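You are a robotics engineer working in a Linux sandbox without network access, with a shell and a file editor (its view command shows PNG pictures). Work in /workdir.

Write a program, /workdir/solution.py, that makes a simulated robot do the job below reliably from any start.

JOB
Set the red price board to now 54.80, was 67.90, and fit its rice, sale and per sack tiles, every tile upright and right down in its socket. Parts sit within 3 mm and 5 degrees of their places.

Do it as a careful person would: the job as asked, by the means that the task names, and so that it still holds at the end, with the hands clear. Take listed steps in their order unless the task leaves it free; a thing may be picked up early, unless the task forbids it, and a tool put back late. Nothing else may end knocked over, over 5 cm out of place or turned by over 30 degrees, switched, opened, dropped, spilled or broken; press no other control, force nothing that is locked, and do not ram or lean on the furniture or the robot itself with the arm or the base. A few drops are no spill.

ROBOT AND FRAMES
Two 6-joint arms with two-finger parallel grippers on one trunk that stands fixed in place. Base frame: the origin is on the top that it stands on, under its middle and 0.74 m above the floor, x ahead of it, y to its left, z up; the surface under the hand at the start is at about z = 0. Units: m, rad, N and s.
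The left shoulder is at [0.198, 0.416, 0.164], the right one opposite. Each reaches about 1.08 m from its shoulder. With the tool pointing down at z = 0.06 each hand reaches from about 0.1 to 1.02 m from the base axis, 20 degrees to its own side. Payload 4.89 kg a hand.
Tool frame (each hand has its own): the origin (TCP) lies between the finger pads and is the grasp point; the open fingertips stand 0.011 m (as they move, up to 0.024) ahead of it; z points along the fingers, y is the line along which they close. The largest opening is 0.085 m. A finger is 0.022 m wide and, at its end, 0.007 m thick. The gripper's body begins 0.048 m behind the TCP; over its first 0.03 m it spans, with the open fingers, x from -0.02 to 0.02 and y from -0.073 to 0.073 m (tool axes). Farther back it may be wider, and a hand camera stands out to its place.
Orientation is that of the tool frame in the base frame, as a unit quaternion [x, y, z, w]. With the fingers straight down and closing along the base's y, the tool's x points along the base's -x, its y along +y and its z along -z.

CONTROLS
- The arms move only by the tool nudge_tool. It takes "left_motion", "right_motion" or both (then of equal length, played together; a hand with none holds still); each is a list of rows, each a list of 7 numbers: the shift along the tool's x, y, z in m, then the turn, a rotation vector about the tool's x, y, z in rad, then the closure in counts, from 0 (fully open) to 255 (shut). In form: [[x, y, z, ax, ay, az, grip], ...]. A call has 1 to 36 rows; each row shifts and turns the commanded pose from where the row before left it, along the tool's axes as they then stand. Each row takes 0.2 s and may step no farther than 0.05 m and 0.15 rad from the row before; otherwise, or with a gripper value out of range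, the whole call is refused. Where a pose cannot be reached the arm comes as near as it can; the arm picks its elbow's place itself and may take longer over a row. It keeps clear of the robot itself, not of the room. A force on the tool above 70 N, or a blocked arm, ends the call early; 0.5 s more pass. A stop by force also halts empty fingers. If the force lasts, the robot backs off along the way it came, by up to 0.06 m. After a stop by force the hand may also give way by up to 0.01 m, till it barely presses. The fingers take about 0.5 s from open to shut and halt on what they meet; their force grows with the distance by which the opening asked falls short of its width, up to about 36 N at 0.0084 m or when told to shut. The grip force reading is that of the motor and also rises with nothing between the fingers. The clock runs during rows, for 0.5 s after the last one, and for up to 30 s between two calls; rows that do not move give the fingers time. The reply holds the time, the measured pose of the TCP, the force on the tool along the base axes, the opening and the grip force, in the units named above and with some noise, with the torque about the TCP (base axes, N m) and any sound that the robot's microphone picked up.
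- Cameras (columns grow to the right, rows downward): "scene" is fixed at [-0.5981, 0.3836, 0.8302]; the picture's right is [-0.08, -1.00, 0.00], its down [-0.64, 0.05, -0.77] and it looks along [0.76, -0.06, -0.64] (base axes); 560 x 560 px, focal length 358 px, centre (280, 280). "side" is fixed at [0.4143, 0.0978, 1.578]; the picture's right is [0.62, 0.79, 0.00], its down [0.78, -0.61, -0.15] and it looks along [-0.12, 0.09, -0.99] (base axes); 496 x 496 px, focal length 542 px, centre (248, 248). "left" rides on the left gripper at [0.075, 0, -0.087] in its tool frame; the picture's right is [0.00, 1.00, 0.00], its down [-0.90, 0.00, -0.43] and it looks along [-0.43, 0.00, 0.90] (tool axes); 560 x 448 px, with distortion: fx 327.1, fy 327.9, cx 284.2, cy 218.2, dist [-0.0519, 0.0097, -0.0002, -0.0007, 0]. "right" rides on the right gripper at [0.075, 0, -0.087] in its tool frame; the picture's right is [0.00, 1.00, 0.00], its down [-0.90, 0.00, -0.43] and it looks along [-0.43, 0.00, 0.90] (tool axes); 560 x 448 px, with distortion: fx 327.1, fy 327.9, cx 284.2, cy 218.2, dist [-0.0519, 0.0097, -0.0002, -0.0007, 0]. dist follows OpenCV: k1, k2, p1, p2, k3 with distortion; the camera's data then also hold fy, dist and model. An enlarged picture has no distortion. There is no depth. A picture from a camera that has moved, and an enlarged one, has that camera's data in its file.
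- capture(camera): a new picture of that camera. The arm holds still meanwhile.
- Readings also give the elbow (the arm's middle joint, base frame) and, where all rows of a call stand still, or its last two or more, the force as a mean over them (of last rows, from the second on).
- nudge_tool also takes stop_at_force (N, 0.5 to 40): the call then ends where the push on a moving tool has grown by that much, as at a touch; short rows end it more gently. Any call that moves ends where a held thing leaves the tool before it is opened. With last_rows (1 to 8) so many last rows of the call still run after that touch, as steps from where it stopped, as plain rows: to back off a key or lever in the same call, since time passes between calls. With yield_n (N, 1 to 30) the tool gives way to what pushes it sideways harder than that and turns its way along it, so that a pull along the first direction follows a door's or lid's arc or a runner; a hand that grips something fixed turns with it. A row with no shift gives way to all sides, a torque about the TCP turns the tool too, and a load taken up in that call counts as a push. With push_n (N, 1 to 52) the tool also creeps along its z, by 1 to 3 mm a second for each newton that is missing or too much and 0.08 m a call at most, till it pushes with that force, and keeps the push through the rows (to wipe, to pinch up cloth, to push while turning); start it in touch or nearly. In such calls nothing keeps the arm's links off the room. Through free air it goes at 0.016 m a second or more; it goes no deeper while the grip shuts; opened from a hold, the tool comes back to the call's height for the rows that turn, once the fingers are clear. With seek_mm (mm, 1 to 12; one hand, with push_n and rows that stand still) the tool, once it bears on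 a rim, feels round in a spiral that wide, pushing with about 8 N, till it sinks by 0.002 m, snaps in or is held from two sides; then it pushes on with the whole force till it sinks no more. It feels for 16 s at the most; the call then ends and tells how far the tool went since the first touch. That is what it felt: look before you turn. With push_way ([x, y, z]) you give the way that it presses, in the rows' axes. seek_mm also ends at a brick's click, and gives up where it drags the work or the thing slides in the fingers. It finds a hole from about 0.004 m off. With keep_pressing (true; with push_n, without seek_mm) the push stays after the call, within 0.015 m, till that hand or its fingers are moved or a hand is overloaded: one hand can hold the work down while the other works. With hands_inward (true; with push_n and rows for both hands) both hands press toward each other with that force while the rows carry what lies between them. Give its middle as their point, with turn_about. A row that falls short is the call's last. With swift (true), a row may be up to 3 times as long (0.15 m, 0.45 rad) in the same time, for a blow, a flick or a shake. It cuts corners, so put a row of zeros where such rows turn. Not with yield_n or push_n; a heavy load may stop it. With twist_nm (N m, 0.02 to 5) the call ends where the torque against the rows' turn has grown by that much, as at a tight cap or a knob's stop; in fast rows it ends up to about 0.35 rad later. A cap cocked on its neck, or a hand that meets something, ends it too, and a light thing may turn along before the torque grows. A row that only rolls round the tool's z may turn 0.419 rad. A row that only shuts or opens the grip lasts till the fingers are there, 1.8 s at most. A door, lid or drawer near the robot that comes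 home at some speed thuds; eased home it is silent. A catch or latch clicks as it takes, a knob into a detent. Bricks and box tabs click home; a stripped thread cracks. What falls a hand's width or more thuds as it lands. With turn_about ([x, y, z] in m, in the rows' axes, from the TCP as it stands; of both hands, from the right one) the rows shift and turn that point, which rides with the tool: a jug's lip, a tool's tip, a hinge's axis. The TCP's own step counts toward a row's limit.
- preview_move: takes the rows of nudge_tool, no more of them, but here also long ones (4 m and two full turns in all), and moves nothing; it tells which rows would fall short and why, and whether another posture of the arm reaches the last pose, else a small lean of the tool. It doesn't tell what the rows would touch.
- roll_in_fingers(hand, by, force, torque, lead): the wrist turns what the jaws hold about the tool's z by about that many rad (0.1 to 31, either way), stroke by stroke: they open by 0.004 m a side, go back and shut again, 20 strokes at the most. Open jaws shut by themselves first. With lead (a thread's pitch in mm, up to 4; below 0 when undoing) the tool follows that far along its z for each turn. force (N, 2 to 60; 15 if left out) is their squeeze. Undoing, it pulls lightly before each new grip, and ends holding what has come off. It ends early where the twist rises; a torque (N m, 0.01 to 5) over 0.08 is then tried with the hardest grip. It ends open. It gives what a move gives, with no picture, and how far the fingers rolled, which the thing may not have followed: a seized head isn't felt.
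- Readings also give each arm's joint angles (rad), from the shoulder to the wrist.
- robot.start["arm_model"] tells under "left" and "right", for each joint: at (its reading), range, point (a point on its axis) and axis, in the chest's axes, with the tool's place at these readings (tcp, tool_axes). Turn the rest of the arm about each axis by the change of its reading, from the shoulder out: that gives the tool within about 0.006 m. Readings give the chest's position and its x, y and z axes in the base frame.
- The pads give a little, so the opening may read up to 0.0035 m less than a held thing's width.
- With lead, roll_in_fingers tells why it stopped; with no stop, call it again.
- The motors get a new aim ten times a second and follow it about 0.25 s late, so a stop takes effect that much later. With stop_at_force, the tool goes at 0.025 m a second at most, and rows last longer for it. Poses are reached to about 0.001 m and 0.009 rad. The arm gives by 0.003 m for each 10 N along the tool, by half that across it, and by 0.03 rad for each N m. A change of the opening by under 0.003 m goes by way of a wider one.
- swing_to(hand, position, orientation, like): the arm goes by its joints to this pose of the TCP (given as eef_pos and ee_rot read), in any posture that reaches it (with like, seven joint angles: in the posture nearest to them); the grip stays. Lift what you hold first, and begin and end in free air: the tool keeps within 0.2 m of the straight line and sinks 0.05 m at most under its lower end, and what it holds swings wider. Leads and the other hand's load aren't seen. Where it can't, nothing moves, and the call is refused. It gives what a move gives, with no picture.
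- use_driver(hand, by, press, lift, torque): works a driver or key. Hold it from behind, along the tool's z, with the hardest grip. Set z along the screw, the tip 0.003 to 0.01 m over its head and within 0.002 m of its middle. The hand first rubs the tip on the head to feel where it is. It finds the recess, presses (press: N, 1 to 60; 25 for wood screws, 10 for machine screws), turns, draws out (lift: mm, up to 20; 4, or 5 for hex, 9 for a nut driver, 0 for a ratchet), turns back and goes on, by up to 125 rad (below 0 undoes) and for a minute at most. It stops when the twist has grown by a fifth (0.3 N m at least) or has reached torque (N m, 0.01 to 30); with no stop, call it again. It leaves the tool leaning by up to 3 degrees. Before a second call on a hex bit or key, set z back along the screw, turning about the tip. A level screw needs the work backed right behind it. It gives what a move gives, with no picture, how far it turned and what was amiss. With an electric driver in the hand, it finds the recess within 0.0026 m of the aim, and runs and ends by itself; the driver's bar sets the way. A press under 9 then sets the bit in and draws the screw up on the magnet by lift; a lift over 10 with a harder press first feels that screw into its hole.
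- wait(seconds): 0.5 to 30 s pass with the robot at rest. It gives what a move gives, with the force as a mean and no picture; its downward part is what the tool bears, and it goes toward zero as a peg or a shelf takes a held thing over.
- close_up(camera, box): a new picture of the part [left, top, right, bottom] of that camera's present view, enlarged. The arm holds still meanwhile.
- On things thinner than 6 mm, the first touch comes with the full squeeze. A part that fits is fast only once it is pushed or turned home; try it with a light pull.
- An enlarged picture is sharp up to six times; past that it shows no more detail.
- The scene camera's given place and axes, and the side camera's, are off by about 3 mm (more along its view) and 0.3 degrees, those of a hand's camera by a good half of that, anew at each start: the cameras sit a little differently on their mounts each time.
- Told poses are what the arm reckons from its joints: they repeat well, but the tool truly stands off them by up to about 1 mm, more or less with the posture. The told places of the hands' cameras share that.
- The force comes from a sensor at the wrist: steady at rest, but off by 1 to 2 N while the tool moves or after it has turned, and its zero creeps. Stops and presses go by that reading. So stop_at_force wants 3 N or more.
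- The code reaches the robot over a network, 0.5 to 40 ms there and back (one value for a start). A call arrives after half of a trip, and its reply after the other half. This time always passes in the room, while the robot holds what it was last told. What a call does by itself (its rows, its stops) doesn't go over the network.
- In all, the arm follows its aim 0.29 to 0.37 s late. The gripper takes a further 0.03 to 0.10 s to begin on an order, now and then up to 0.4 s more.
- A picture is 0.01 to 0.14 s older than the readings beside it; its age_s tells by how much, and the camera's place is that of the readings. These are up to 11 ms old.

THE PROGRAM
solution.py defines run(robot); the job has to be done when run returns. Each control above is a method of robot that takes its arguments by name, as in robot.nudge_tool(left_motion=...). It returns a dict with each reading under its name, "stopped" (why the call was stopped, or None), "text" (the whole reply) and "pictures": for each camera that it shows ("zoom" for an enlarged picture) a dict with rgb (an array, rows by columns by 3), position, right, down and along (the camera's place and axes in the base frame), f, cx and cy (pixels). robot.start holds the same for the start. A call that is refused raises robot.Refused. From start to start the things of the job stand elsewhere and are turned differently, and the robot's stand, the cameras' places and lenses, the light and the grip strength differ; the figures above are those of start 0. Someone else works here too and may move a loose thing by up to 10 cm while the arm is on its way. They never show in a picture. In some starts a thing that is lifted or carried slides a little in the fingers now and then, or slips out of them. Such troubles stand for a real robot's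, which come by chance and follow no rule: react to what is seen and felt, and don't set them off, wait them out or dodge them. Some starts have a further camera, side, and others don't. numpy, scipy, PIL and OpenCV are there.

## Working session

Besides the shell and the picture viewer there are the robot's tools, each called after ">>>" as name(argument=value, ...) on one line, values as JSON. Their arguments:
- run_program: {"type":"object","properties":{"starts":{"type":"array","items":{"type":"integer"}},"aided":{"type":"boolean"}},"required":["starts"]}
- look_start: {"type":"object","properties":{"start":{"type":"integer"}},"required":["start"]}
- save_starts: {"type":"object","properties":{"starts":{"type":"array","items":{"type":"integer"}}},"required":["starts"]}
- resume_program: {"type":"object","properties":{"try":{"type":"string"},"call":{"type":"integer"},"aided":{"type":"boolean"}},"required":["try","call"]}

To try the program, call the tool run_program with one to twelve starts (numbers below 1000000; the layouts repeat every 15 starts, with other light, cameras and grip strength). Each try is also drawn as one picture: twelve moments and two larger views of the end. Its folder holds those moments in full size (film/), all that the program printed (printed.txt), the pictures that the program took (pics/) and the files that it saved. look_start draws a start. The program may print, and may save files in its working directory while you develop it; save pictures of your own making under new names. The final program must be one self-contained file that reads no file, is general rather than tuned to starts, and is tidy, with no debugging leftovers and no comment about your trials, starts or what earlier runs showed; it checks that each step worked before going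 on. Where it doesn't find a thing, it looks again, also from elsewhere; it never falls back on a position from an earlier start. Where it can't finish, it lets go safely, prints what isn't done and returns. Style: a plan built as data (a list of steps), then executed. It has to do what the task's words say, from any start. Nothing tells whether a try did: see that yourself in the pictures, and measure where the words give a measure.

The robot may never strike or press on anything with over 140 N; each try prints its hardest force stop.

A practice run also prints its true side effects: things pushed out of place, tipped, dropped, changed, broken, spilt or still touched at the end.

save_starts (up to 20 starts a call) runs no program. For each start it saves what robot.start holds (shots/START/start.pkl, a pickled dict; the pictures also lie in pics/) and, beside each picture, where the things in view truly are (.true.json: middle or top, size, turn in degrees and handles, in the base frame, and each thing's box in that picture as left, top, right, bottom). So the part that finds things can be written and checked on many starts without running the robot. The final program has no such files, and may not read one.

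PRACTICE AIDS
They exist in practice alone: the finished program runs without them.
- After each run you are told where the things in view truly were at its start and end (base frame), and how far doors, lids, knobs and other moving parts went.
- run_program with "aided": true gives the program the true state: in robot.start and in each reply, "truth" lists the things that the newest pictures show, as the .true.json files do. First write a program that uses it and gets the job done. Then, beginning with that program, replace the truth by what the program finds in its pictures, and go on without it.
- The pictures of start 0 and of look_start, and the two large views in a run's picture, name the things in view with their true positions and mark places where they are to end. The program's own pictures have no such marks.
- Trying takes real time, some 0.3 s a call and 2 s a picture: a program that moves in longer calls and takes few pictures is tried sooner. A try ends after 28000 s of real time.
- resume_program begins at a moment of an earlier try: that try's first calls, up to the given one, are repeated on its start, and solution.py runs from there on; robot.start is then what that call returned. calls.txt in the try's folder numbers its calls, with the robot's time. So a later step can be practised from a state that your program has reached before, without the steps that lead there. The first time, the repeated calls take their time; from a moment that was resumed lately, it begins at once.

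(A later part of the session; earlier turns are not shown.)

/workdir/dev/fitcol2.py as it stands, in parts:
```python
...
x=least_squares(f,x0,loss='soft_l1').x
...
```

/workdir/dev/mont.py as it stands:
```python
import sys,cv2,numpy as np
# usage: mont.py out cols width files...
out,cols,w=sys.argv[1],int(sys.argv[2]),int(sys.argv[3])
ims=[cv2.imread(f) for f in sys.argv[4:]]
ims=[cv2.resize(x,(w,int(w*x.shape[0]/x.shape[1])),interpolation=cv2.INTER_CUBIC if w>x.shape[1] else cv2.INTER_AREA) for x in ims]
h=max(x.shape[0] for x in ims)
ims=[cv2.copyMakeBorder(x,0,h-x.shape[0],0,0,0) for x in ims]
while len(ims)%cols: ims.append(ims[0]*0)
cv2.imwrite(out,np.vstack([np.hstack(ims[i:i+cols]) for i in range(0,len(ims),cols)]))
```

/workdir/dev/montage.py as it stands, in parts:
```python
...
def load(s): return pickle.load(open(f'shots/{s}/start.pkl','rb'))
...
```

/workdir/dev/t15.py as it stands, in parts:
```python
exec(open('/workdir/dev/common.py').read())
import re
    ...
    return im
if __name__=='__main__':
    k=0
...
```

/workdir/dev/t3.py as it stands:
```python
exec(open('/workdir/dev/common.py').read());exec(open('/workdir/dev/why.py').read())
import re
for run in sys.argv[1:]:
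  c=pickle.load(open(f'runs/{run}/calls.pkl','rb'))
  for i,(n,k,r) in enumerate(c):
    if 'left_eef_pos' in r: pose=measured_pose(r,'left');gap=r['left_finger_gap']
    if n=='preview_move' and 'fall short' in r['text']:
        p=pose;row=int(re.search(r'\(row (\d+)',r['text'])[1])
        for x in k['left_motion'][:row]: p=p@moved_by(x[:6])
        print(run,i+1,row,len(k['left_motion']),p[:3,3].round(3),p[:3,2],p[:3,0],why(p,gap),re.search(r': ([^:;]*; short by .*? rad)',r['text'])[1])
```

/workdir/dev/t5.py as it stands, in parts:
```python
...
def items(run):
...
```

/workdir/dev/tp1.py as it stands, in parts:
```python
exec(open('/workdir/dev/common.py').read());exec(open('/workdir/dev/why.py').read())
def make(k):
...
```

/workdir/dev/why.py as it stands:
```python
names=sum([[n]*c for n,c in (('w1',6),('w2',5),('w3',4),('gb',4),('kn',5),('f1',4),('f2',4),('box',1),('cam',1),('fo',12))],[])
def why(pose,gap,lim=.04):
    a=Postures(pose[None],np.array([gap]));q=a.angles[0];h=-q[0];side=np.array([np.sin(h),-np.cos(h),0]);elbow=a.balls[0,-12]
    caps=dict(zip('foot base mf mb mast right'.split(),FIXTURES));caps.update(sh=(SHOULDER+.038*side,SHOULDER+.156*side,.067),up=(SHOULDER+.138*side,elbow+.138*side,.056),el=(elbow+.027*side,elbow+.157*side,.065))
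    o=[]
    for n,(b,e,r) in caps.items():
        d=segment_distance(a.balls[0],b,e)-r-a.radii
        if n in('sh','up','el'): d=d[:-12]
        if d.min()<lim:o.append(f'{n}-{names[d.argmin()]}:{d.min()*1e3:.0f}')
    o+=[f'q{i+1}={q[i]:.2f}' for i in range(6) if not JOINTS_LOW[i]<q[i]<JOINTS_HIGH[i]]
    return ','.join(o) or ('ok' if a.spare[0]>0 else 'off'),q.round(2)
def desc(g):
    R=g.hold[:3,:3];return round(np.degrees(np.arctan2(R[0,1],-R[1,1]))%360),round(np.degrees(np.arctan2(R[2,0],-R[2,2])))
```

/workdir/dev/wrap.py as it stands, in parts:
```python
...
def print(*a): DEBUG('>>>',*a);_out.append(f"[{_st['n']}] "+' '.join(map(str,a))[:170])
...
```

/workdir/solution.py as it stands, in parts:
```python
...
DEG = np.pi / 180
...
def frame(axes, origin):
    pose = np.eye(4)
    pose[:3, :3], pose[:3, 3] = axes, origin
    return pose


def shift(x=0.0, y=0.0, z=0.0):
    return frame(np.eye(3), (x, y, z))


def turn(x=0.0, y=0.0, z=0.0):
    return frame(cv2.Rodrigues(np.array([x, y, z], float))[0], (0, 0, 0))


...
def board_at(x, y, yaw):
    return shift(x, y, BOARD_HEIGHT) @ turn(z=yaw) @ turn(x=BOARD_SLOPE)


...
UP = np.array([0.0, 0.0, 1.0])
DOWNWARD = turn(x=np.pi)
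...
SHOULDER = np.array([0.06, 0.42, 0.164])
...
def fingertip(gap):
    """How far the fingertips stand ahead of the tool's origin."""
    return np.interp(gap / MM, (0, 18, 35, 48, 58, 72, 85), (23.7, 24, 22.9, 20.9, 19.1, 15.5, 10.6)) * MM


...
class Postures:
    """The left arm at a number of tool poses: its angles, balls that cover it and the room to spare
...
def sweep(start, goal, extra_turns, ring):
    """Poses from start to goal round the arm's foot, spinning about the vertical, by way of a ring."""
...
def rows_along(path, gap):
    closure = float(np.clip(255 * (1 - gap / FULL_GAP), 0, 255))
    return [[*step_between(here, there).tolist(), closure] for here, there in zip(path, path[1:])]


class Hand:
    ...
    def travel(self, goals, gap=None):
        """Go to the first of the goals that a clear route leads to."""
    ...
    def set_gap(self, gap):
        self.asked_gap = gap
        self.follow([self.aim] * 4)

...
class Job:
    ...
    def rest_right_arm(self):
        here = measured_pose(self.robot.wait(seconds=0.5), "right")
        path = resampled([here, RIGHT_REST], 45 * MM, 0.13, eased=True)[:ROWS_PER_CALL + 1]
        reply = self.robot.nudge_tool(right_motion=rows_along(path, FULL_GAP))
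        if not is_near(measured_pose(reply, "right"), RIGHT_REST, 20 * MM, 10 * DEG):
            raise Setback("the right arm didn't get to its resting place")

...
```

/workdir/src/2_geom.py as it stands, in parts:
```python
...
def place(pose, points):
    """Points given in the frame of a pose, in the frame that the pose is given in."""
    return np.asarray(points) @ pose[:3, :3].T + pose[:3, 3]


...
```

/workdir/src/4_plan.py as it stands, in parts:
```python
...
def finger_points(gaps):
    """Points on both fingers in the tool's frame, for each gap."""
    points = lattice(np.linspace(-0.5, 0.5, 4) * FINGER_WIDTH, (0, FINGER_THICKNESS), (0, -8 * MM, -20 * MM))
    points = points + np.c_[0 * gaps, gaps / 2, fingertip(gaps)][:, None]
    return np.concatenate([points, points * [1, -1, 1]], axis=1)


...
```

View /workdir/view/a.png

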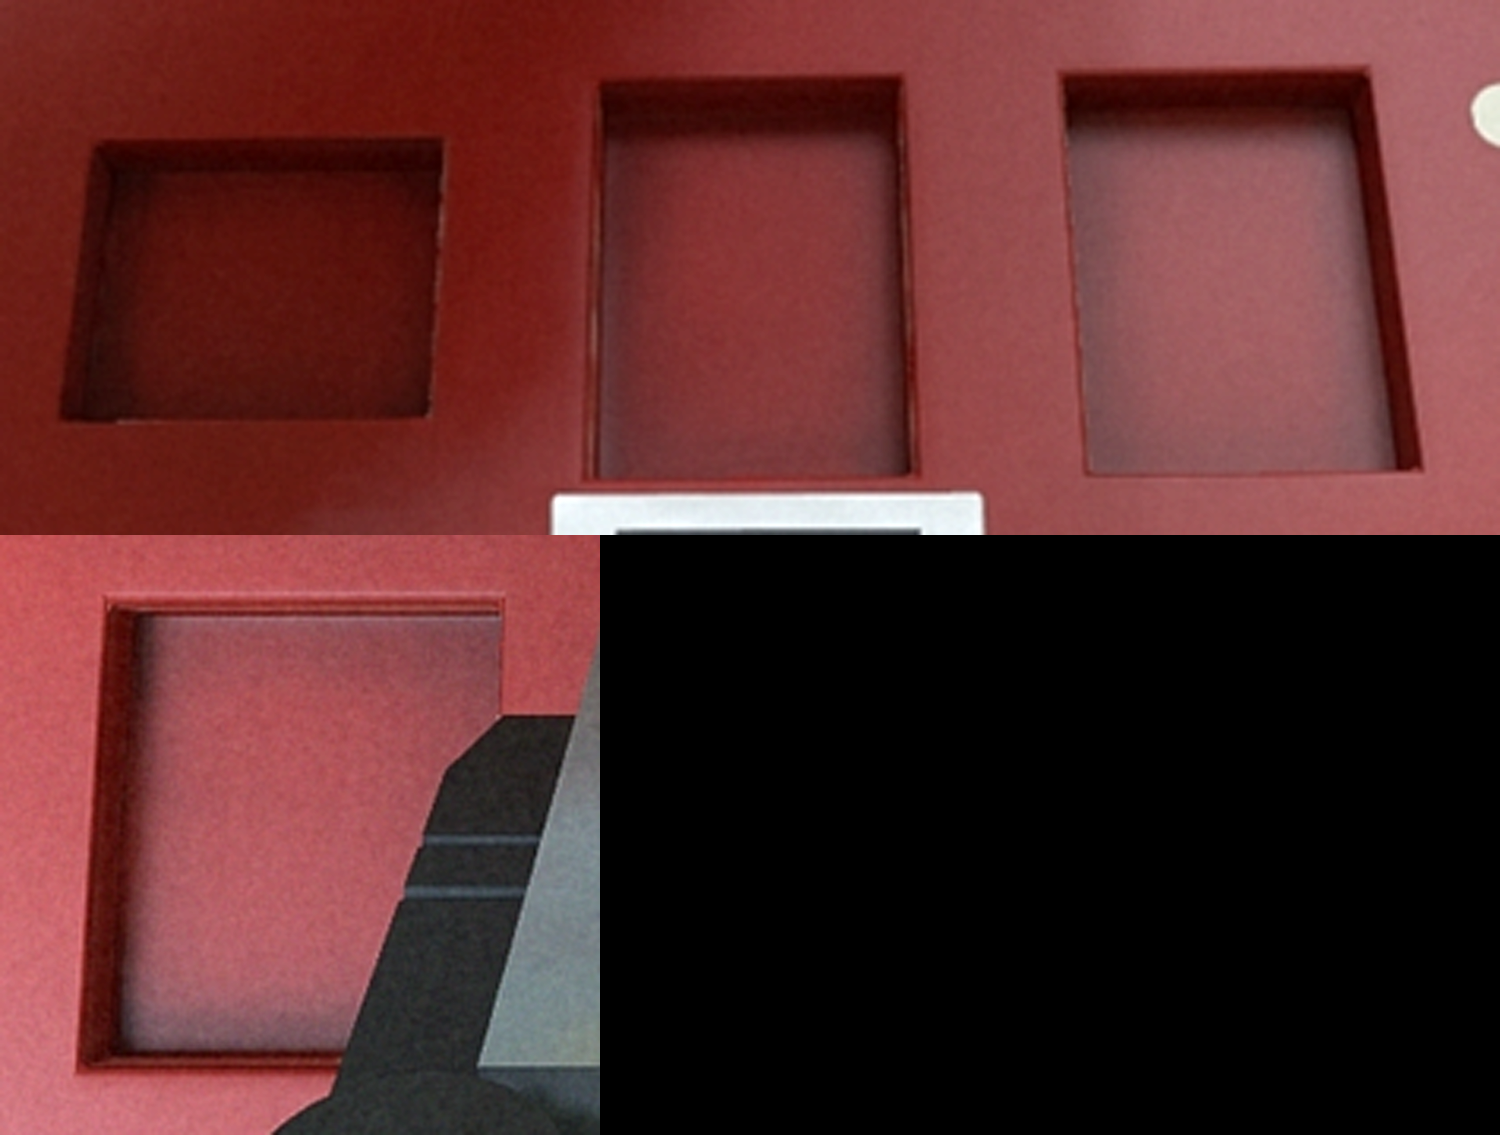

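```bash
cd /workdir && python dev/t3.py 013_start113 013_start112 012_start8 | cut -c1-260; python - <<'E'
import pickle
c=pickle.load(open('runs/013_start113/calls.pkl','rb'))
print(c[139][2]['text']);print({k:v for k,v in c[139][2].items() if k!='text'})
c2=pickle.load(open('runs/013_start112/calls.pkl','rb'))
print([x[2]['text'] for x in c2 if x[0]=='preview_move' and 'fall short' in x[2]['text']][0])
print(c[91][2]['text'])
E
cat dev/e5.py dev/explib.py dev/fitcol2.py
```

```text
013_start113 140 1 2 [0.11 0.3  0.06] [-0.58  0.47 -0.67] [-0.52  0.42  0.75] ('sh-cam:33', array([ 0.44, -0.16,  2.55,  1.56,  1.75, -0.16])) the arm would meet the robot's body; short by 0.009 m and 0.0 rad
013_start113 144 1 2 [0.11 0.3  0.06] [-0.58  0.47 -0.67] [-0.52  0.42  0.75] ('sh-cam:33', array([ 0.44, -0.16,  2.55,  1.56,  1.75, -0.16])) the arm would meet the robot's body; short by 0.008 m and 0.0 rad
013_start113 148 2 2 [0.11 0.3  0.03] [-0.58  0.47 -0.67] [-0.52  0.42  0.75] ('foot-f1:34,sh-cam:30', array([ 0.44, -0.05,  2.59,  1.7 ,  1.75, -0.16])) the arm would meet the robot's body; short by 0.028 m and 0.0 rad
013_start113 152 1 2 [0.11 0.3  0.06] [-0.63  0.51 -0.59] [-0.45  0.37  0.81] ('ok', array([ 0.45, -0.03,  2.51,  1.55,  1.76, -0.14])) the arm would meet the robot's body; short by 0.008 m and 0.0 rad
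013_start113 156 1 2 [0.11 0.3  0.06] [-0.63  0.51 -0.59] [-0.46  0.37  0.81] ('ok', array([ 0.45, -0.03,  2.51,  1.56,  1.75, -0.14])) the arm would meet the robot's body; short by 0.007 m and 0.0 rad
013_start113 163 2 2 [0.11 0.3  0.03] [-0.56  0.46 -0.69] [-0.54  0.43  0.72] ('foot-f1:32,sh-cam:25', array([ 0.43, -0.08,  2.61,  1.74,  1.75, -0.17])) the arm would meet the robot's body; short by 0.032 m and 0.0 rad
013_start112 159 2 3 [0.21 0.48 0.09] [-0.23 -0.01 -0.97] [-0.97  0.    0.23] ('base-cam:27,sh-kn:17,up-kn:28', array([-0.97, -0.81,  2.68,  1.73,  1.76, -0.95])) the arm would meet the robot's body; short by 0.006 m and 0.0 rad
013_start112 177 2 3 [0.21 0.48 0.09] [-0.22 -0.01 -0.97] [-0.97  0.01  0.22] ('base-cam:28,sh-kn:18,up-kn:29', array([-0.97, -0.81,  2.68,  1.73,  1.75, -0.96])) the arm would meet the robot's body; short by 0.006 m and 0.0 rad
013_start112 195 2 3 [0.21 0.48 0.09] [-0.24 -0.01 -0.97] [-0.97  0.01  0.24] ('base-cam:29,sh-kn:19,up-kn:31', array([-0.96, -0.79,  2.67,  1.73,  1.76, -0.95])) the arm would meet the robot's body; short by 0.005 m and 0.0 rad
013_start112 213 2 3 [0.21 0.48 0.09] [-0.23 -0.01 -0.97] [-0.97  0.    0.23] ('base-cam:29,sh-kn:20,up-kn:32', array([-0.95, -0.79,  2.67,  1.74,  1.76, -0.94])) the arm would meet the robot's body; short by 0.004 m and 0.0 rad
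013_start112 231 2 3 [0.21 0.48 0.09] [-0.22 -0.01 -0.97] [-0.97  0.01  0.22] ('base-cam:27,sh-kn:17,up-kn:28', array([-0.97, -0.81,  2.68,  1.73,  1.75, -0.97])) the arm would meet the robot's body; short by 0.006 m and 0.0 rad
013_start112 249 2 3 [0.21 0.48 0.09] [-0.22 -0.01 -0.97] [-0.98  0.    0.22] ('base-cam:27,sh-kn:17,up-kn:28', array([-0.97, -0.81,  2.68,  1.73,  1.75, -0.96])) the arm would meet the robot's body; short by 0.006 m and 0.0 rad
013_start112 267 2 3 [0.21 0.48 0.09] [-0.23 -0.01 -0.97] [-0.97  0.    0.23] ('base-cam:28,sh-kn:18,up-kn:29', array([-0.96, -0.8 ,  2.67,  1.73,  1.75, -0.95])) the arm would meet the robot's body; short by 0.005 m and 0.0 rad
013_start112 285 2 3 [0.21 0.48 0.09] [-0.24 -0.02 -0.97] [-0.97 -0.    0.24] ('base-cam:29,sh-kn:20,up-kn:31', array([-0.96, -0.79,  2.67,  1.73,  1.75, -0.94])) the arm would meet the robot's body; short by 0.004 m and 0.0 rad
012_start8 55 3 3 [0.28 0.41 0.08] [ 0.22  0.75 -0.63] [-0.27  0.67  0.7 ] ('base-fo:6,sh-w1:29,up-w1:29', array([ 0.31, -0.14,  2.81,  2.65,  2.46, -1.08])) the arm would meet the robot's body; short by 0.033 m and 0.0 rad
012_start8 276 18 18 [0.13 0.31 0.26] [-0.31  0.   -0.95] [-0.95  0.    0.31] ('off', array([-0.18, -0.96,  2.25,  0.98,  1.63, -0.18])) the arm would meet the robot's body; short by 0.011 m and 0.0 rad
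012_start8 277 24 24 [0.13 0.31 0.26] [-0.31  0.   -0.95] [-0.95  0.    0.31] ('off', array([-0.18, -0.96,  2.25,  0.98,  1.63, -0.18])) the arm would meet the robot's body; short by 0.01 m and 0.0 rad
012_start8 278 15 15 [0.13 0.31 0.26] [-0.31  0.   -0.95] [-0.95  0.    0.31] ('off', array([-0.18, -0.96,  2.25,  0.98,  1.63, -0.18])) the arm would meet the robot's body; short by 0.019 m and 0.035 rad
012_start8 279 30 31 [0.15 0.31 0.25] [-0.29 -0.03 -0.96] [-0.95 -0.12  0.29] ('off', array([-0.18, -0.92,  2.26,  1.05,  1.59, -0.06])) the arm would meet the robot's body; short by 0.004 m and 0.017 rad
012_start8 280 21 21 [0.13 0.31 0.26] [-0.31  0.   -0.95] [-0.95  0.    0.31] ('off', array([-0.18, -0.96,  2.25,  0.98,  1.63, -0.18])) the arm would meet the robot's body; short by 0.015 m and 0.052 rad
012_start8 281 16 16 [0.13 0.31 0.26] [-0.31  0.   -0.95] [-0.95  0.    0.31] ('off', array([-0.18, -0.96,  2.25,  0.98,  1.63, -0.18])) the arm would meet the robot's body; short by 0.016 m and 0.052 rad
012_start8 282 14 14 [0.18 0.37 0.23] [-0.48 -0.27 -0.84] [-0.73 -0.42  0.55] ('sh-f2:35', array([-0.65, -0.72,  2.27,  0.98,  1.64, -0.1 ])) the arm would meet the robot's body; short by 0.02 m and 0.0 rad
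012_start8 283 20 20 [0.18 0.37 0.23] [-0.48 -0.27 -0.84] [-0.73 -0.42  0.55] ('sh-f2:35', array([-0.65, -0.72,  2.27,  0.98,  1.64, -0.1 ])) the arm would meet the robot's body; short by 0.019 m and 0.0 rad
012_start8 284 13 13 [0.18 0.37 0.23] [-0.48 -0.27 -0.84] [-0.73 -0.42  0.55] ('sh-f2:35', array([-0.65, -0.72,  2.27,  0.98,  1.64, -0.1 ])) the arm would meet the robot's body; short by 0.024 m and 0.052 rad
012_start8 285 26 27 [0.2  0.37 0.23] [-0.41 -0.3  -0.86] [-0.69 -0.52  0.5 ] ('off', array([-0.66, -0.7 ,  2.28,  1.04,  1.59, -0.01])) the arm would meet the robot's body; short by 0.012 m and 0.07 rad
012_start8 286 24 24 [0.18 0.37 0.23] [-0.48 -0.27 -0.84] [-0.73 -0.42  0.55] ('sh-f2:35', array([-0.65, -0.72,  2.27,  0.98,  1.64, -0.1 ])) the arm would meet the robot's body; short by 0.018 m and 0.122 rad
012_start8 287 16 16 [0.18 0.37 0.23] [-0.48 -0.27 -0.84] [-0.73 -0.42  0.55] ('sh-f2:35', array([-0.65, -0.72,  2.27,  0.98,  1.64, -0.1 ])) the arm would meet the robot's body; short by 0.022 m and 0.087 rad
012_start8 450 3 3 [0.35 0.31 0.11] [ 0.36 -0.33 -0.87] [ 0.01 -0.93  0.36] ('base-fo:13', array([-0.57, -0.81,  2.78,  2.12,  1.08,  1.12])) the arm would meet the robot's body; short by 0.007 m and 0.0 rad
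left hand would fall short: row 1, 2 (row 1: the arm would meet the robot's body; short by 0.009 m and 0.0 rad; no clear posture reaches the last pose from here)
{'stopped': None, 'left hand would fall short': "row 1, 2 (row 1: the arm would meet the robot's body; short by 0.009 m and 0.0 rad; no clear posture reaches the last pose from here)"}
left hand would fall short: row 2 (row 2: the arm would meet the robot's body; short by 0.006 m and 0.0 rad; another posture of the arm reaches the last pose)
time: 148.2
left_eef_pos: [0.2804, 0.2882, 0.0864]
left_ee_rot: [0.664, 0.71, 0.235, 0.0]
left_contact_force: [-0.7, 0.6, 0.7]
left_torque: [-0.01, 0.0, 0.03]
left_finger_gap: 0.056
left_gripper_force: 27.5
left_joint angles: [0.422, -0.393, 0.0, 2.728, 2.498, 2.016, -1.119]
left_elbow: [-0.091, 0.48, 0.5571]
right_eef_pos: [0.4193, -0.6397, 0.3508]
right_ee_rot: [-0.001, 1.0, 0.0, 0.001]
right_contact_force: [0.1, 0.0, 0.6]
right_torque: [0.0, 0.02, 0.01]
right_finger_gap: 0.0852
right_gripper_force: 0.0
right_joint angles: [-0.874, -0.22, 0.0, 1.756, 1.536, 1.571, -0.876]
right_elbow: [0.006, -0.3442, 0.5789]
left joints allow a turn about the tool's z of: [1.92, -4.189]
chest position: [0.0001, -0.0002, 0.1639]
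chest axes: [[1.0, 0.0, 0.0], [0.0, 1.0, 0.0], [0.0, 0.0, 1.0]]
stopped in row 15 (left hand): the force on the tool changed by as much as was asked; the commanded pose now lies on the row's line, as far along as the tool got
def run(robot):
    x=X(robot);res=[];rng=np.random.default_rng(1);h='left'
    x.grip={'left':110,'right':0}
    x.move('right',[0.4,-0.55,0.3],down(np.pi))
    def probe(p,R,tag):
        p0,R0=x.pose(h);sol=[q for q in ik(h,p,R) if q[4]>0][:1]
        if not sol: return 0
        row=[*map(float,R0.T@(p-p0)),*map(float,Rot.from_matrix(R0.T@R).as_rotvec()),110]
        r=robot.preview_move(left_motion=[row]);res.append((tag,p,R,sol[0],r['text']));return 1
    for home,(a0,a1) in (([0.3,0.75,0.2],(30,110)),([0.45,0.42,0.2],(-40,40)),([0.3,0.15,0.2],(-125,-30))):
        x.move('left',home,down(np.pi));n=0
        while n<500:
            a=np.radians(rng.uniform(a0,a1));d=rng.uniform(0.09,0.3);p=np.array([.06+d*np.cos(a),.42+d*np.sin(a),rng.choice([0.03,0.03,0.06,rng.uniform(0.03,0.3)])])
            b=a+rng.normal(0,1.0);t=np.radians(rng.uniform(0,50))
            R=Rot.from_rotvec(t*np.array([-np.sin(b),np.cos(b),0])).as_matrix()@down(rng.uniform(0,2*np.pi))
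            n+=probe(p,R,'base')
    x.move('left',[0.3,0.05,0.2],down(np.pi));n=0
    while n<900:
        p=np.array([rng.uniform(-.1,.25),rng.uniform(-.15,.22),rng.choice([0.03,0.03,rng.uniform(0.03,0.4)])]);b=rng.uniform(0,6.28);t=np.radians(rng.uniform(0,40))
        n+=probe(p,Rot.from_rotvec(t*np.array([-np.sin(b),np.cos(b),0])).as_matrix()@down(rng.uniform(0,2*np.pi)),'pole')
    x.save('res',res)
    x.move('left',[0.45,0.42,0.2],down(np.pi));x.move('left',[0.3,0.75,0.2],down(np.pi));x.move('left',[0.1,0.75,0.15],down(1.5*np.pi))
    c=robot.start['pictures']['scene']
    def zs(pt,rad,name):
        D=np.array(pt)-c['position'];z=D@c['along'];u=D@c['right']/z*c['f']+c['cx'];v=D@c['down']/z*c['f']+c['cy'];r=rad/z*c['f']
        x.save(name,robot.close_up(camera='scene',box=[max(0,u-r),max(0,v-r),min(560,u+r),min(560,v+r)]))
    zs([0.1,0.75,0.25],0.14,'g1');x.move('left',[0.1,0.75,0.15],down(1.1*np.pi));zs([0.1,0.75,0.25],0.14,'g2');zs([0,0,0.05],0.14,'pole');robot.capture(camera='scene')
import numpy as np, cv2, pickle, os, time
from scipy.spatial.transform import Rotation as Rot
def down(yaw, tilt=0.0):
    """tool x points along heading yaw"""
    x=np.array([np.cos(yaw),np.sin(yaw),0]); z=np.array([0,0,-1.0])
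    return np.column_stack([x,np.cross(z,x),z])
class X:
    def __init__(s,robot):
        s.r=robot; s.last=robot.start; s.grip={'left':0,'right':0}; s.n=0
    def pose(s,h):
        return np.array(s.last[h+'_eef_pos']),Rot.from_quat(s.last[h+'_ee_rot']).as_matrix()
    def rows(s,h,p,R,step=0.045,turn=0.14,frm=None):
        p0,R0=frm or s.pose(h); p=np.array(p)
        rv=Rot.from_matrix(R0.T@R).as_rotvec()
        n=int(max(1,np.ceil(np.linalg.norm(p-p0)/step),np.ceil(np.linalg.norm(rv)/turn)))
        out=[];Rc=R0
        for i in range(n):
            out.append([*map(float,Rc.T@(p-p0)/n),*map(float,rv/n),s.grip[h]]); Rc=Rc@Rot.from_rotvec(rv/n).as_matrix()
        return out
    def nudge(s,h,rows,**k):
        s.last=s.r.nudge_tool(**{h+'_motion':rows},**k); return s.last
    def move(s,h,p,R=None,step=0.045,**k):
        if R is None: R=s.pose(h)[1]
        rows=s.rows(h,p,R,step)
        for i in range(0,len(rows),36): s.nudge(h,rows[i:i+36],**k)
        p1,R1=s.pose(h)
        print('move',h,np.round(p,4),'err mm',np.round((p1-p)*1e3,2),'rot',np.round(Rot.from_matrix(R1@R.T).as_rotvec(),4),s.last['stopped'],'t',s.last['time'],'q',s.last[h+'_joint angles'])
        return s.last
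    def save(s,name,rep):
        pickle.dump(rep,open(name+'.pkl','wb'))
import sys;sys.path.insert(0,'/workdir/dev')
from kin import *
def swing(x,h,q):
    p,R=fk(h,q)
    try:
        x.last=x.r.swing_to(hand=h,position=p.tolist(),orientation=Rot.from_matrix(R).as_quat().tolist(),like=seven(q)); print('swing',h,np.round(q,2),x.last[h+'_joint angles'],x.last['time'],x.last['stopped'])
    except x.r.Refused as e: print('refused',h,np.round(q,2),e)
def ry(a): return Rot.from_rotvec([0,np.radians(a),0]).as_matrix()
CAM=np.array([0.075,0,-0.087])
def look_pose(pt,yaw,pitch,dist,off=15):
    R=down(yaw)@ry(pitch); d=np.array([-np.sin(np.radians(off)),0,np.cos(np.radians(off))])
    return np.array(pt)-R@(CAM+dist*d),R
def zoom(x,h,pt,rad):
    p,R=x.pose(h);c=p+R@CAM;D=R.T@(np.array(pt)-c);z=D@[-.4306,0,.9025];u=D[1]/z*327+284;v=D@[-.9025,0,-.4306]/z*327+218;r=rad/z*327
    return x.r.close_up(camera=h,box=[float(max(0,u-r)),float(max(0,v-r)),float(min(560,u+r)),float(min(448,v+r))])
import sys;sys.path.insert(0,'dev')
from kin import *
import pickle
from scipy.optimize import least_squares
res=[r for r in pickle.load(open('runs/007_start2/res.pkl','rb')) if 'other arm' not in r[-1] and 'another' not in r[-1]]
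data=[(r[3],'no clear' in r[-1],r[0]) for r in res]
for s in (10,3):
    for r in pickle.load(open(f'runs/004_start{s}/res.pkl','rb')):
        sol=[q for q in r[6] if q[4]>0]
        if r[0]=='left' and sol and 'another' not in r[-1]: data.append((sol[0],'no clear' in r[-1],'sock'))
F=[fk('left',q,True) for q,_,_ in data];bad=np.array([d[1] for d in data]);tag=np.array([d[2] for d in data])
p=np.array([f[0] for f in F]);R=np.array([f[1] for f in F]);S,S2,E2,E,W1,W2,W3,_=np.array([f[2] for f in F]).transpose(1,0,2)
l=(S2-S)/.138;up=(E2-S2)/.425;fo=(W1-E)/.392;d=(W3-W2)/.1;T=lambda *v:p+R@v;K=lambda *v:p*0+v
def segd(a,b,c,d):
    u=b-a;v=d-c;w=a-c;dot=lambda x,y:(x*y).sum(-1)
    A,B,C,D,E=dot(u,u)+1e-12,dot(u,v),dot(v,v)+1e-12,dot(u,w),dot(v,w)
    s=np.clip((B*E-C*D)/(A*C-B*B+1e-15),0,1);t=np.clip((B*s+E)/C,0,1);s=np.clip((B*t-D)/A,0,1)
    return np.linalg.norm(w+s[:,None]*u-t[:,None]*v,axis=1)
P0=dict(foot=.075,base=.06,basez=.02,sh=.06,shl=.158,up=.05,el=.055,fo=.04,w1=.04,w1l=.02,w2=.04,w3=.04,w3l=.262,gb=.04,kn=.022,f=.018,t=.012,cam=.02,mf=.052,mfz=.03,bx0=.04,bz0=.07,bx1=-.06,bz1=.12,br=.025,mx0=0,mx1=-.12,mr=.02)
A=['foot','base','sh','up','el','mfoot','mbr','mast'];Bn=['w1','w2','w3','gb','kn','f1','f2','t1','t2','cam']
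pairs=[(a,b) for a in A for b in Bn]+[('base','fo'),('mast','fo'),('mast','el'),('mast','up')]
def dist(x):
    g=dict(zip(P0,x))
    c=dict(foot=(S*[1,1,0],S*[1,1,0.1],g['foot']),base=(S-[0,0,.1],S+[0,0,g['basez']],g['base']),sh=(S+.038*l,S+g['shl']*l,g['sh']),up=(S2,S2+.4*up,g['up']),el=(E+.02*l,E+.15*l,g['el']),fo=(E,W1,g['fo']),
      w1=(W1-g['w1l']*l,W2,g['w1']),w2=(W2-.01*d,W2+.11*d,g['w2']),w3=(T(0,0,-g['w3l']),T(0,0,-.17),g['w3']),gb=(T(0,0,-.17),T(0,0,-.10),g['gb']),kn=(T(0,-.048,-.08),T(0,.048,-.08),g['kn']),
      f1=(T(0,.052,-.07),T(0,.04,-.025),g['f']),f2=(T(0,-.052,-.07),T(0,-.04,-.025),g['f']),t1=(T(0,.028,-.02),T(0,.028,.012),g['t']),t2=(T(0,-.028,-.02),T(0,-.028,.012),g['t']),cam=(T(.08,0,-.098),T(.081,0,-.1),g['cam']),
      mfoot=(K(0,0,0),K(0,0,g['mfz']),g['mf']),mbr=(K(g['bx0'],0,g['bz0']),K(g['bx1'],0,g['bz1']),g['br']),mast=(K(g['mx0'],0,.1),K(g['mx1'],0,.8),g['mr']))
    return np.array([segd(*c[a][:2],*c[b][:2])-c[a][2]-c[b][2] for a,b in pairs])
x0=np.array(list(P0.values()))
def f(x):
    m=(dist(x).min(0)-0.02)*np.where(bad,-1,1)
    return np.r_[np.logaddexp(0,-m/0.002)*np.where(bad,1,0.5),(x-x0)/0.01]
x=least_squares(f,x0,loss='soft_l1').x
print({k:round(float(v),3) for k,v in zip(P0,x)});D=dist(x);m=D.min(0);am=D.argmin(0)
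for t in set(tag): print(t,'bad',[(round(m[i]*1e3),*pairs[am[i]]) for i in np.argsort(-m) if bad[i] and tag[i]==t][:8],'\n   ok',[(round(m[i]*1e3),*pairs[am[i]]) for i in np.argsort(m) if ~bad[i] and tag[i]==t][:8])
```

```bash
cd /workdir && python dev/mont.py view/a.png 3 560 runs/013_start113/pics/{020_left,165_zoom,186_zoom}.png runs/013_start113/pics/000_side.png runs/013_start113/pics/000_scene.png
```

```text
(no output)
```

View /workdir/view/a.png

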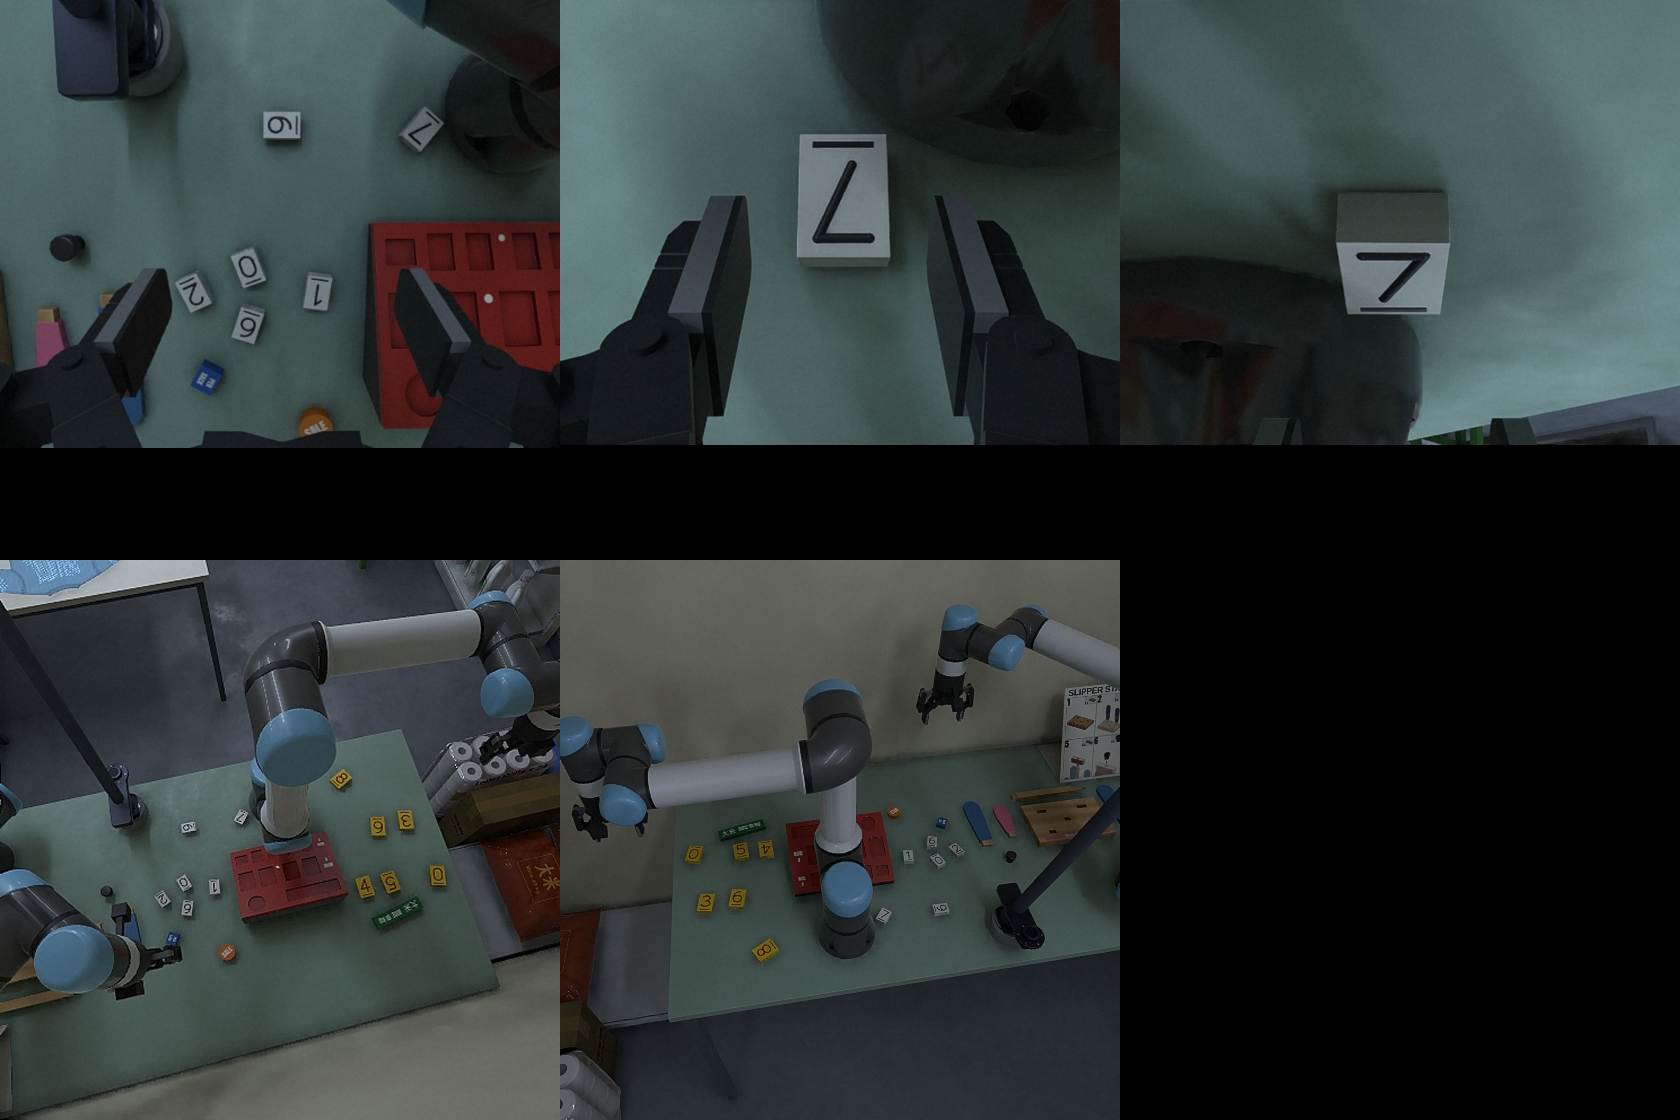

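```bash
cd /workdir && cat > dev/e6.py <<'E'
import pickle,re,time
def DEBUG(*a): pass
FIXTURES=(((0.06,0.42,-1.0),(0.06,0.42,-0.9),0.01),)+FIXTURES[1:]
def probes(rng,a0,a1,gap,kind):
    while True:
        a=rng.uniform(a0,a1)*DEG;out=np.array([np.cos(a),np.sin(a),0])
        if kind=='foot':
            R=turn(z=a+rng.normal(0,.5))@DOWNWARD@turn(y=-rng.uniform(20,60)*DEG)@turn(z=rng.choice([0,np.pi])+rng.normal(0,.5))
            if rng.random()<.6: tip=SHOULDER*[1,1,0]+out*.09+UP*rng.uniform(.01,.06);d=out*.06
            else: tip=SHOULDER*[1,1,0]+out*rng.uniform(.09,.135)+UP*.01;d=UP*.06
            B=shift(*tip)@R@shift(z=-fingertip(gap));A=shift(*d)@B
            s=Postures(np.array([A,(A+B)/2]),gap).spare
            if s[0]>.004 and s[1]>0: yield A,B
        else:
            R=turn(z=a+rng.normal(0,1.))@DOWNWARD@turn(y=-rng.uniform(0,50)*DEG)@turn(z=rng.uniform(0,6.28) if rng.random()<.6 else np.pi+rng.normal(0,.4))
            if kind=='seat':
                R=board_at(0,0,-90*DEG)@turn(z=rng.choice([0,180,270,270])*DEG)@DOWNWARD@turn(y=rng.uniform(15,58)*DEG)@turn(*rng.normal(0,.05,3))
                p=np.array([rng.uniform(.19,.3),rng.uniform(.27,.6),rng.uniform(.04,.12)])
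            else: p=SHOULDER*[1,1,0]+out*rng.uniform(.1,.26)+UP*rng.choice([.03,.06,rng.uniform(.03,.3)])
            d=rng.normal(0,1,3);d*=.025/norm(d);A,B=frame(R[:3,:3],p+d),frame(R[:3,:3],p-d)
            s=Postures(np.array([A,B]),gap).spare
            if s[0]>.008 and -.5<s[1]<-.004: yield A,B
def run(robot):
    job=Job(robot);job.rest_right_arm();h=job.hand;rng=np.random.default_rng(2);res=[]
    for home,(a0,a1),kinds in (([0.3,0.7,0.25],(30,110),dict(foot=60,arm=80)),([0.42,0.42,0.25],(-40,40),dict(foot=20,arm=30,seat=120)),([0.3,0.15,0.25],(-115,-30),dict(foot=100,arm=80))):
        for gap in (.034,.062):
            h.travel([shift(*home)@turn(y=np.pi)],gap);h.set_gap(gap)
            for kind,n in kinds.items():
                for A,B in islice(probes(rng,a0,a1,gap,kind),n):
                    sw=min((sweep(h.aim,A,e,0) for e in (0,1,-1)),key=lambda p:np.abs(np.diff(Postures(p,gap).angles,axis=0)).max()>2)
                    path=list(sw[::8])+[A+(B-A)*k/10 for k in range(1,11)]
                    t=robot.preview_move(left_motion=rows_along(path,gap))['text']
                    t2=robot.preview_move(left_motion=rows_along(path,.08))['text'] if len(res)%20==0 else None
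                    res.append((kind,h.gap,A,B,t,t2))
    pickle.dump(res,open('res.pkl','wb'));print(len(res))
E
cat src/*.py dev/e6.py > solution.py; python - <<'E'
exec(open('solution.py').read())
rng=np.random.default_rng(0)
for k,a in (('foot',(30,110)),('foot',(-40,40)),('foot',(-115,-30)),('arm',(30,110)),('seat',(0,0))):
    t=time.time();list(islice(probes(rng,*a,.034,k),20));print(k,time.time()-t)
E
```

```text
foot 0.04098224639892578
foot 0.03753995895385742
foot 0.04622912406921387
arm 0.3600008487701416
seat 0.5766818523406982
```

>>> run_program(starts=[2], aided=true)

```text
start 2: the program ran to its end; ended at 60 s after 1049 calls; force stops 0; side effects: none; picture: runs/014_start2/film.png
truly, at the start (base frame, m): large five tile middle [0.313, 0.8, 0.009], turned -72.0 degrees; large four tile middle [0.3, 0.701, 0.009], turned -124.0 degrees; large eight tile middle [0.122, 0.687, 0.009], turned 6.0 degrees; large zero tile middle [0.328, 0.91, 0.009], turned 71.0 degrees; small six tile middle [0.262, 0.209, 0.009], turned -85.0 degrees; small seven tile middle [0.104, 0.264, 0.009], turned 161.0 degrees; small nine tile middle [0.202, 0.193, 0.009], turned -109.0 degrees; small zero tile middle [0.159, 0.311, 0.009], turned -17.0 degrees; rice name tile middle [0.443, 0.762, 0.008], turned 139.0 degrees; per sack tile middle [0.335, 0.248, 0.008], turned 131.0 degrees; round sale tile middle [0.434, 0.299, 0.008], turned -156.0 degrees; large three tile middle [0.21, 0.88, 0.009], turned -100.0 degrees; large six tile middle [0.21, 0.795, 0.009], turned -102.0 degrees; long tongue middle [0.37, 0.055, 0.006], turned -90.0 degrees; short tongue middle [0.365, -0.03, 0.006], turned -90.0 degrees; small two tile middle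 [0.275, 0.155, 0.009], turned -65.0 degrees
truly, at the end (base frame, m): large five tile middle [0.313, 0.8, 0.009], turned -72.0 degrees; large four tile middle [0.3, 0.701, 0.009], turned -124.0 degrees; large eight tile middle [0.122, 0.687, 0.009], turned 6.0 degrees; large zero tile middle [0.328, 0.91, 0.009], turned 71.0 degrees; small six tile middle [0.262, 0.209, 0.009], turned -85.0 degrees; small seven tile middle [0.104, 0.264, 0.009], turned 161.0 degrees; small nine tile middle [0.202, 0.193, 0.009], turned -109.0 degrees; small zero tile middle [0.159, 0.311, 0.009], turned -17.0 degrees; rice name tile middle [0.443, 0.762, 0.008], turned 139.0 degrees; per sack tile middle [0.335, 0.248, 0.008], turned 131.0 degrees; round sale tile middle [0.434, 0.299, 0.008], turned -156.0 degrees; small two tile middle [0.275, 0.155, 0.009], turned -65.0 degrees; long tongue middle [0.37, 0.055, 0.006], turned -90.0 degrees; clamp knob middle [0.22, 0.01, 0.014], turned -90.0 degrees; small one tile middle [0.275, 0.3, 0.009], turned -98.0 degrees; price board middle [0.292, 0.5, 0.047], turned -90.0 degrees
980
```

```bash
cd /workdir && cat > dev/t16.py <<'E'
exec(open('/workdir/dev/common.py').read());exec(open('/workdir/dev/why.py').read())
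import re,collections
res=pickle.load(open('runs/014_start2/res.pkl','rb'))
cnt=collections.Counter();bnd=[];okp=[]
for kind,gap,A,B,t,t2 in res:
    m=re.search(r'\(row (\d+): ([^;]*); short by ([\d.]+) m',t)
    if not m: cnt[kind,'free']+=1;okp.append((kind,gap,B));continue
    row=int(m[1])
    if row<=4: cnt[kind,'early']+=1;continue
    cnt[kind,m[2]]+=1
    if 'body' not in m[2]: continue
    Lg=norm((B-A)[:3,3]);s=np.clip((row-4)/10-float(m[3])/Lg,(row-5)/10,(row-4)/10);bnd.append((kind,gap,A+(B-A)*s,float(m[3])))
if __name__=='__main__':
    print(cnt);print([t==t2 for *_,t,t2 in res if t2].count(True),len(res)//20);print(collections.Counter(b[3] for b in bnd))
    im=np.full((700,1500,3),255,np.uint8)
    for kind,gap,P,_ in bnd:
        if kind!='foot': continue
        f=place(P,finger_points(np.array([gap]))[0])-SHOULDER*[1,1,0];r=norm(f[:,:2],axis=1)
        i=np.hypot(np.maximum(r-.08,0),np.maximum(f[:,2]-.012,0)).argmin();c=(0,0,255) if gap<.05 else (255,0,0)
        cv2.circle(im,(int(r[i]*5000),int(690-f[i,2]*5000)),3,c,-1)
        if f[i,2]<.025: cv2.circle(im,(int(1150-f[i,1]*2500),int(400-f[i,0]*2500)),3,c,-1)
    for k in range(16): cv2.line(im,(k*50,0),(k*50,700),(200,)*3);cv2.line(im,(0,690-k*50),(750,690-k*50),(200,)*3);cv2.putText(im,str(k*10),(k*50,20),0,.4,0)
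    cv2.circle(im,(1150,400),275,(150,)*3);cv2.imwrite('view/a.png',im)
E
python dev/t16.py
```

```text
Counter({('arm', "the arm would meet the robot's body"): 349, ('foot', "the arm would meet the robot's body"): 258, ('seat', "the arm would meet the robot's body"): 215, ('foot', 'free'): 91, ('seat', 'free'): 25, ('arm', 'free'): 21, ('foot', 'early'): 11, ('arm', 'early'): 10})
49 49
Counter({0.004: 190, 0.006: 182, 0.007: 139, 0.005: 114, 0.003: 95, 0.008: 92, 0.009: 10})
```

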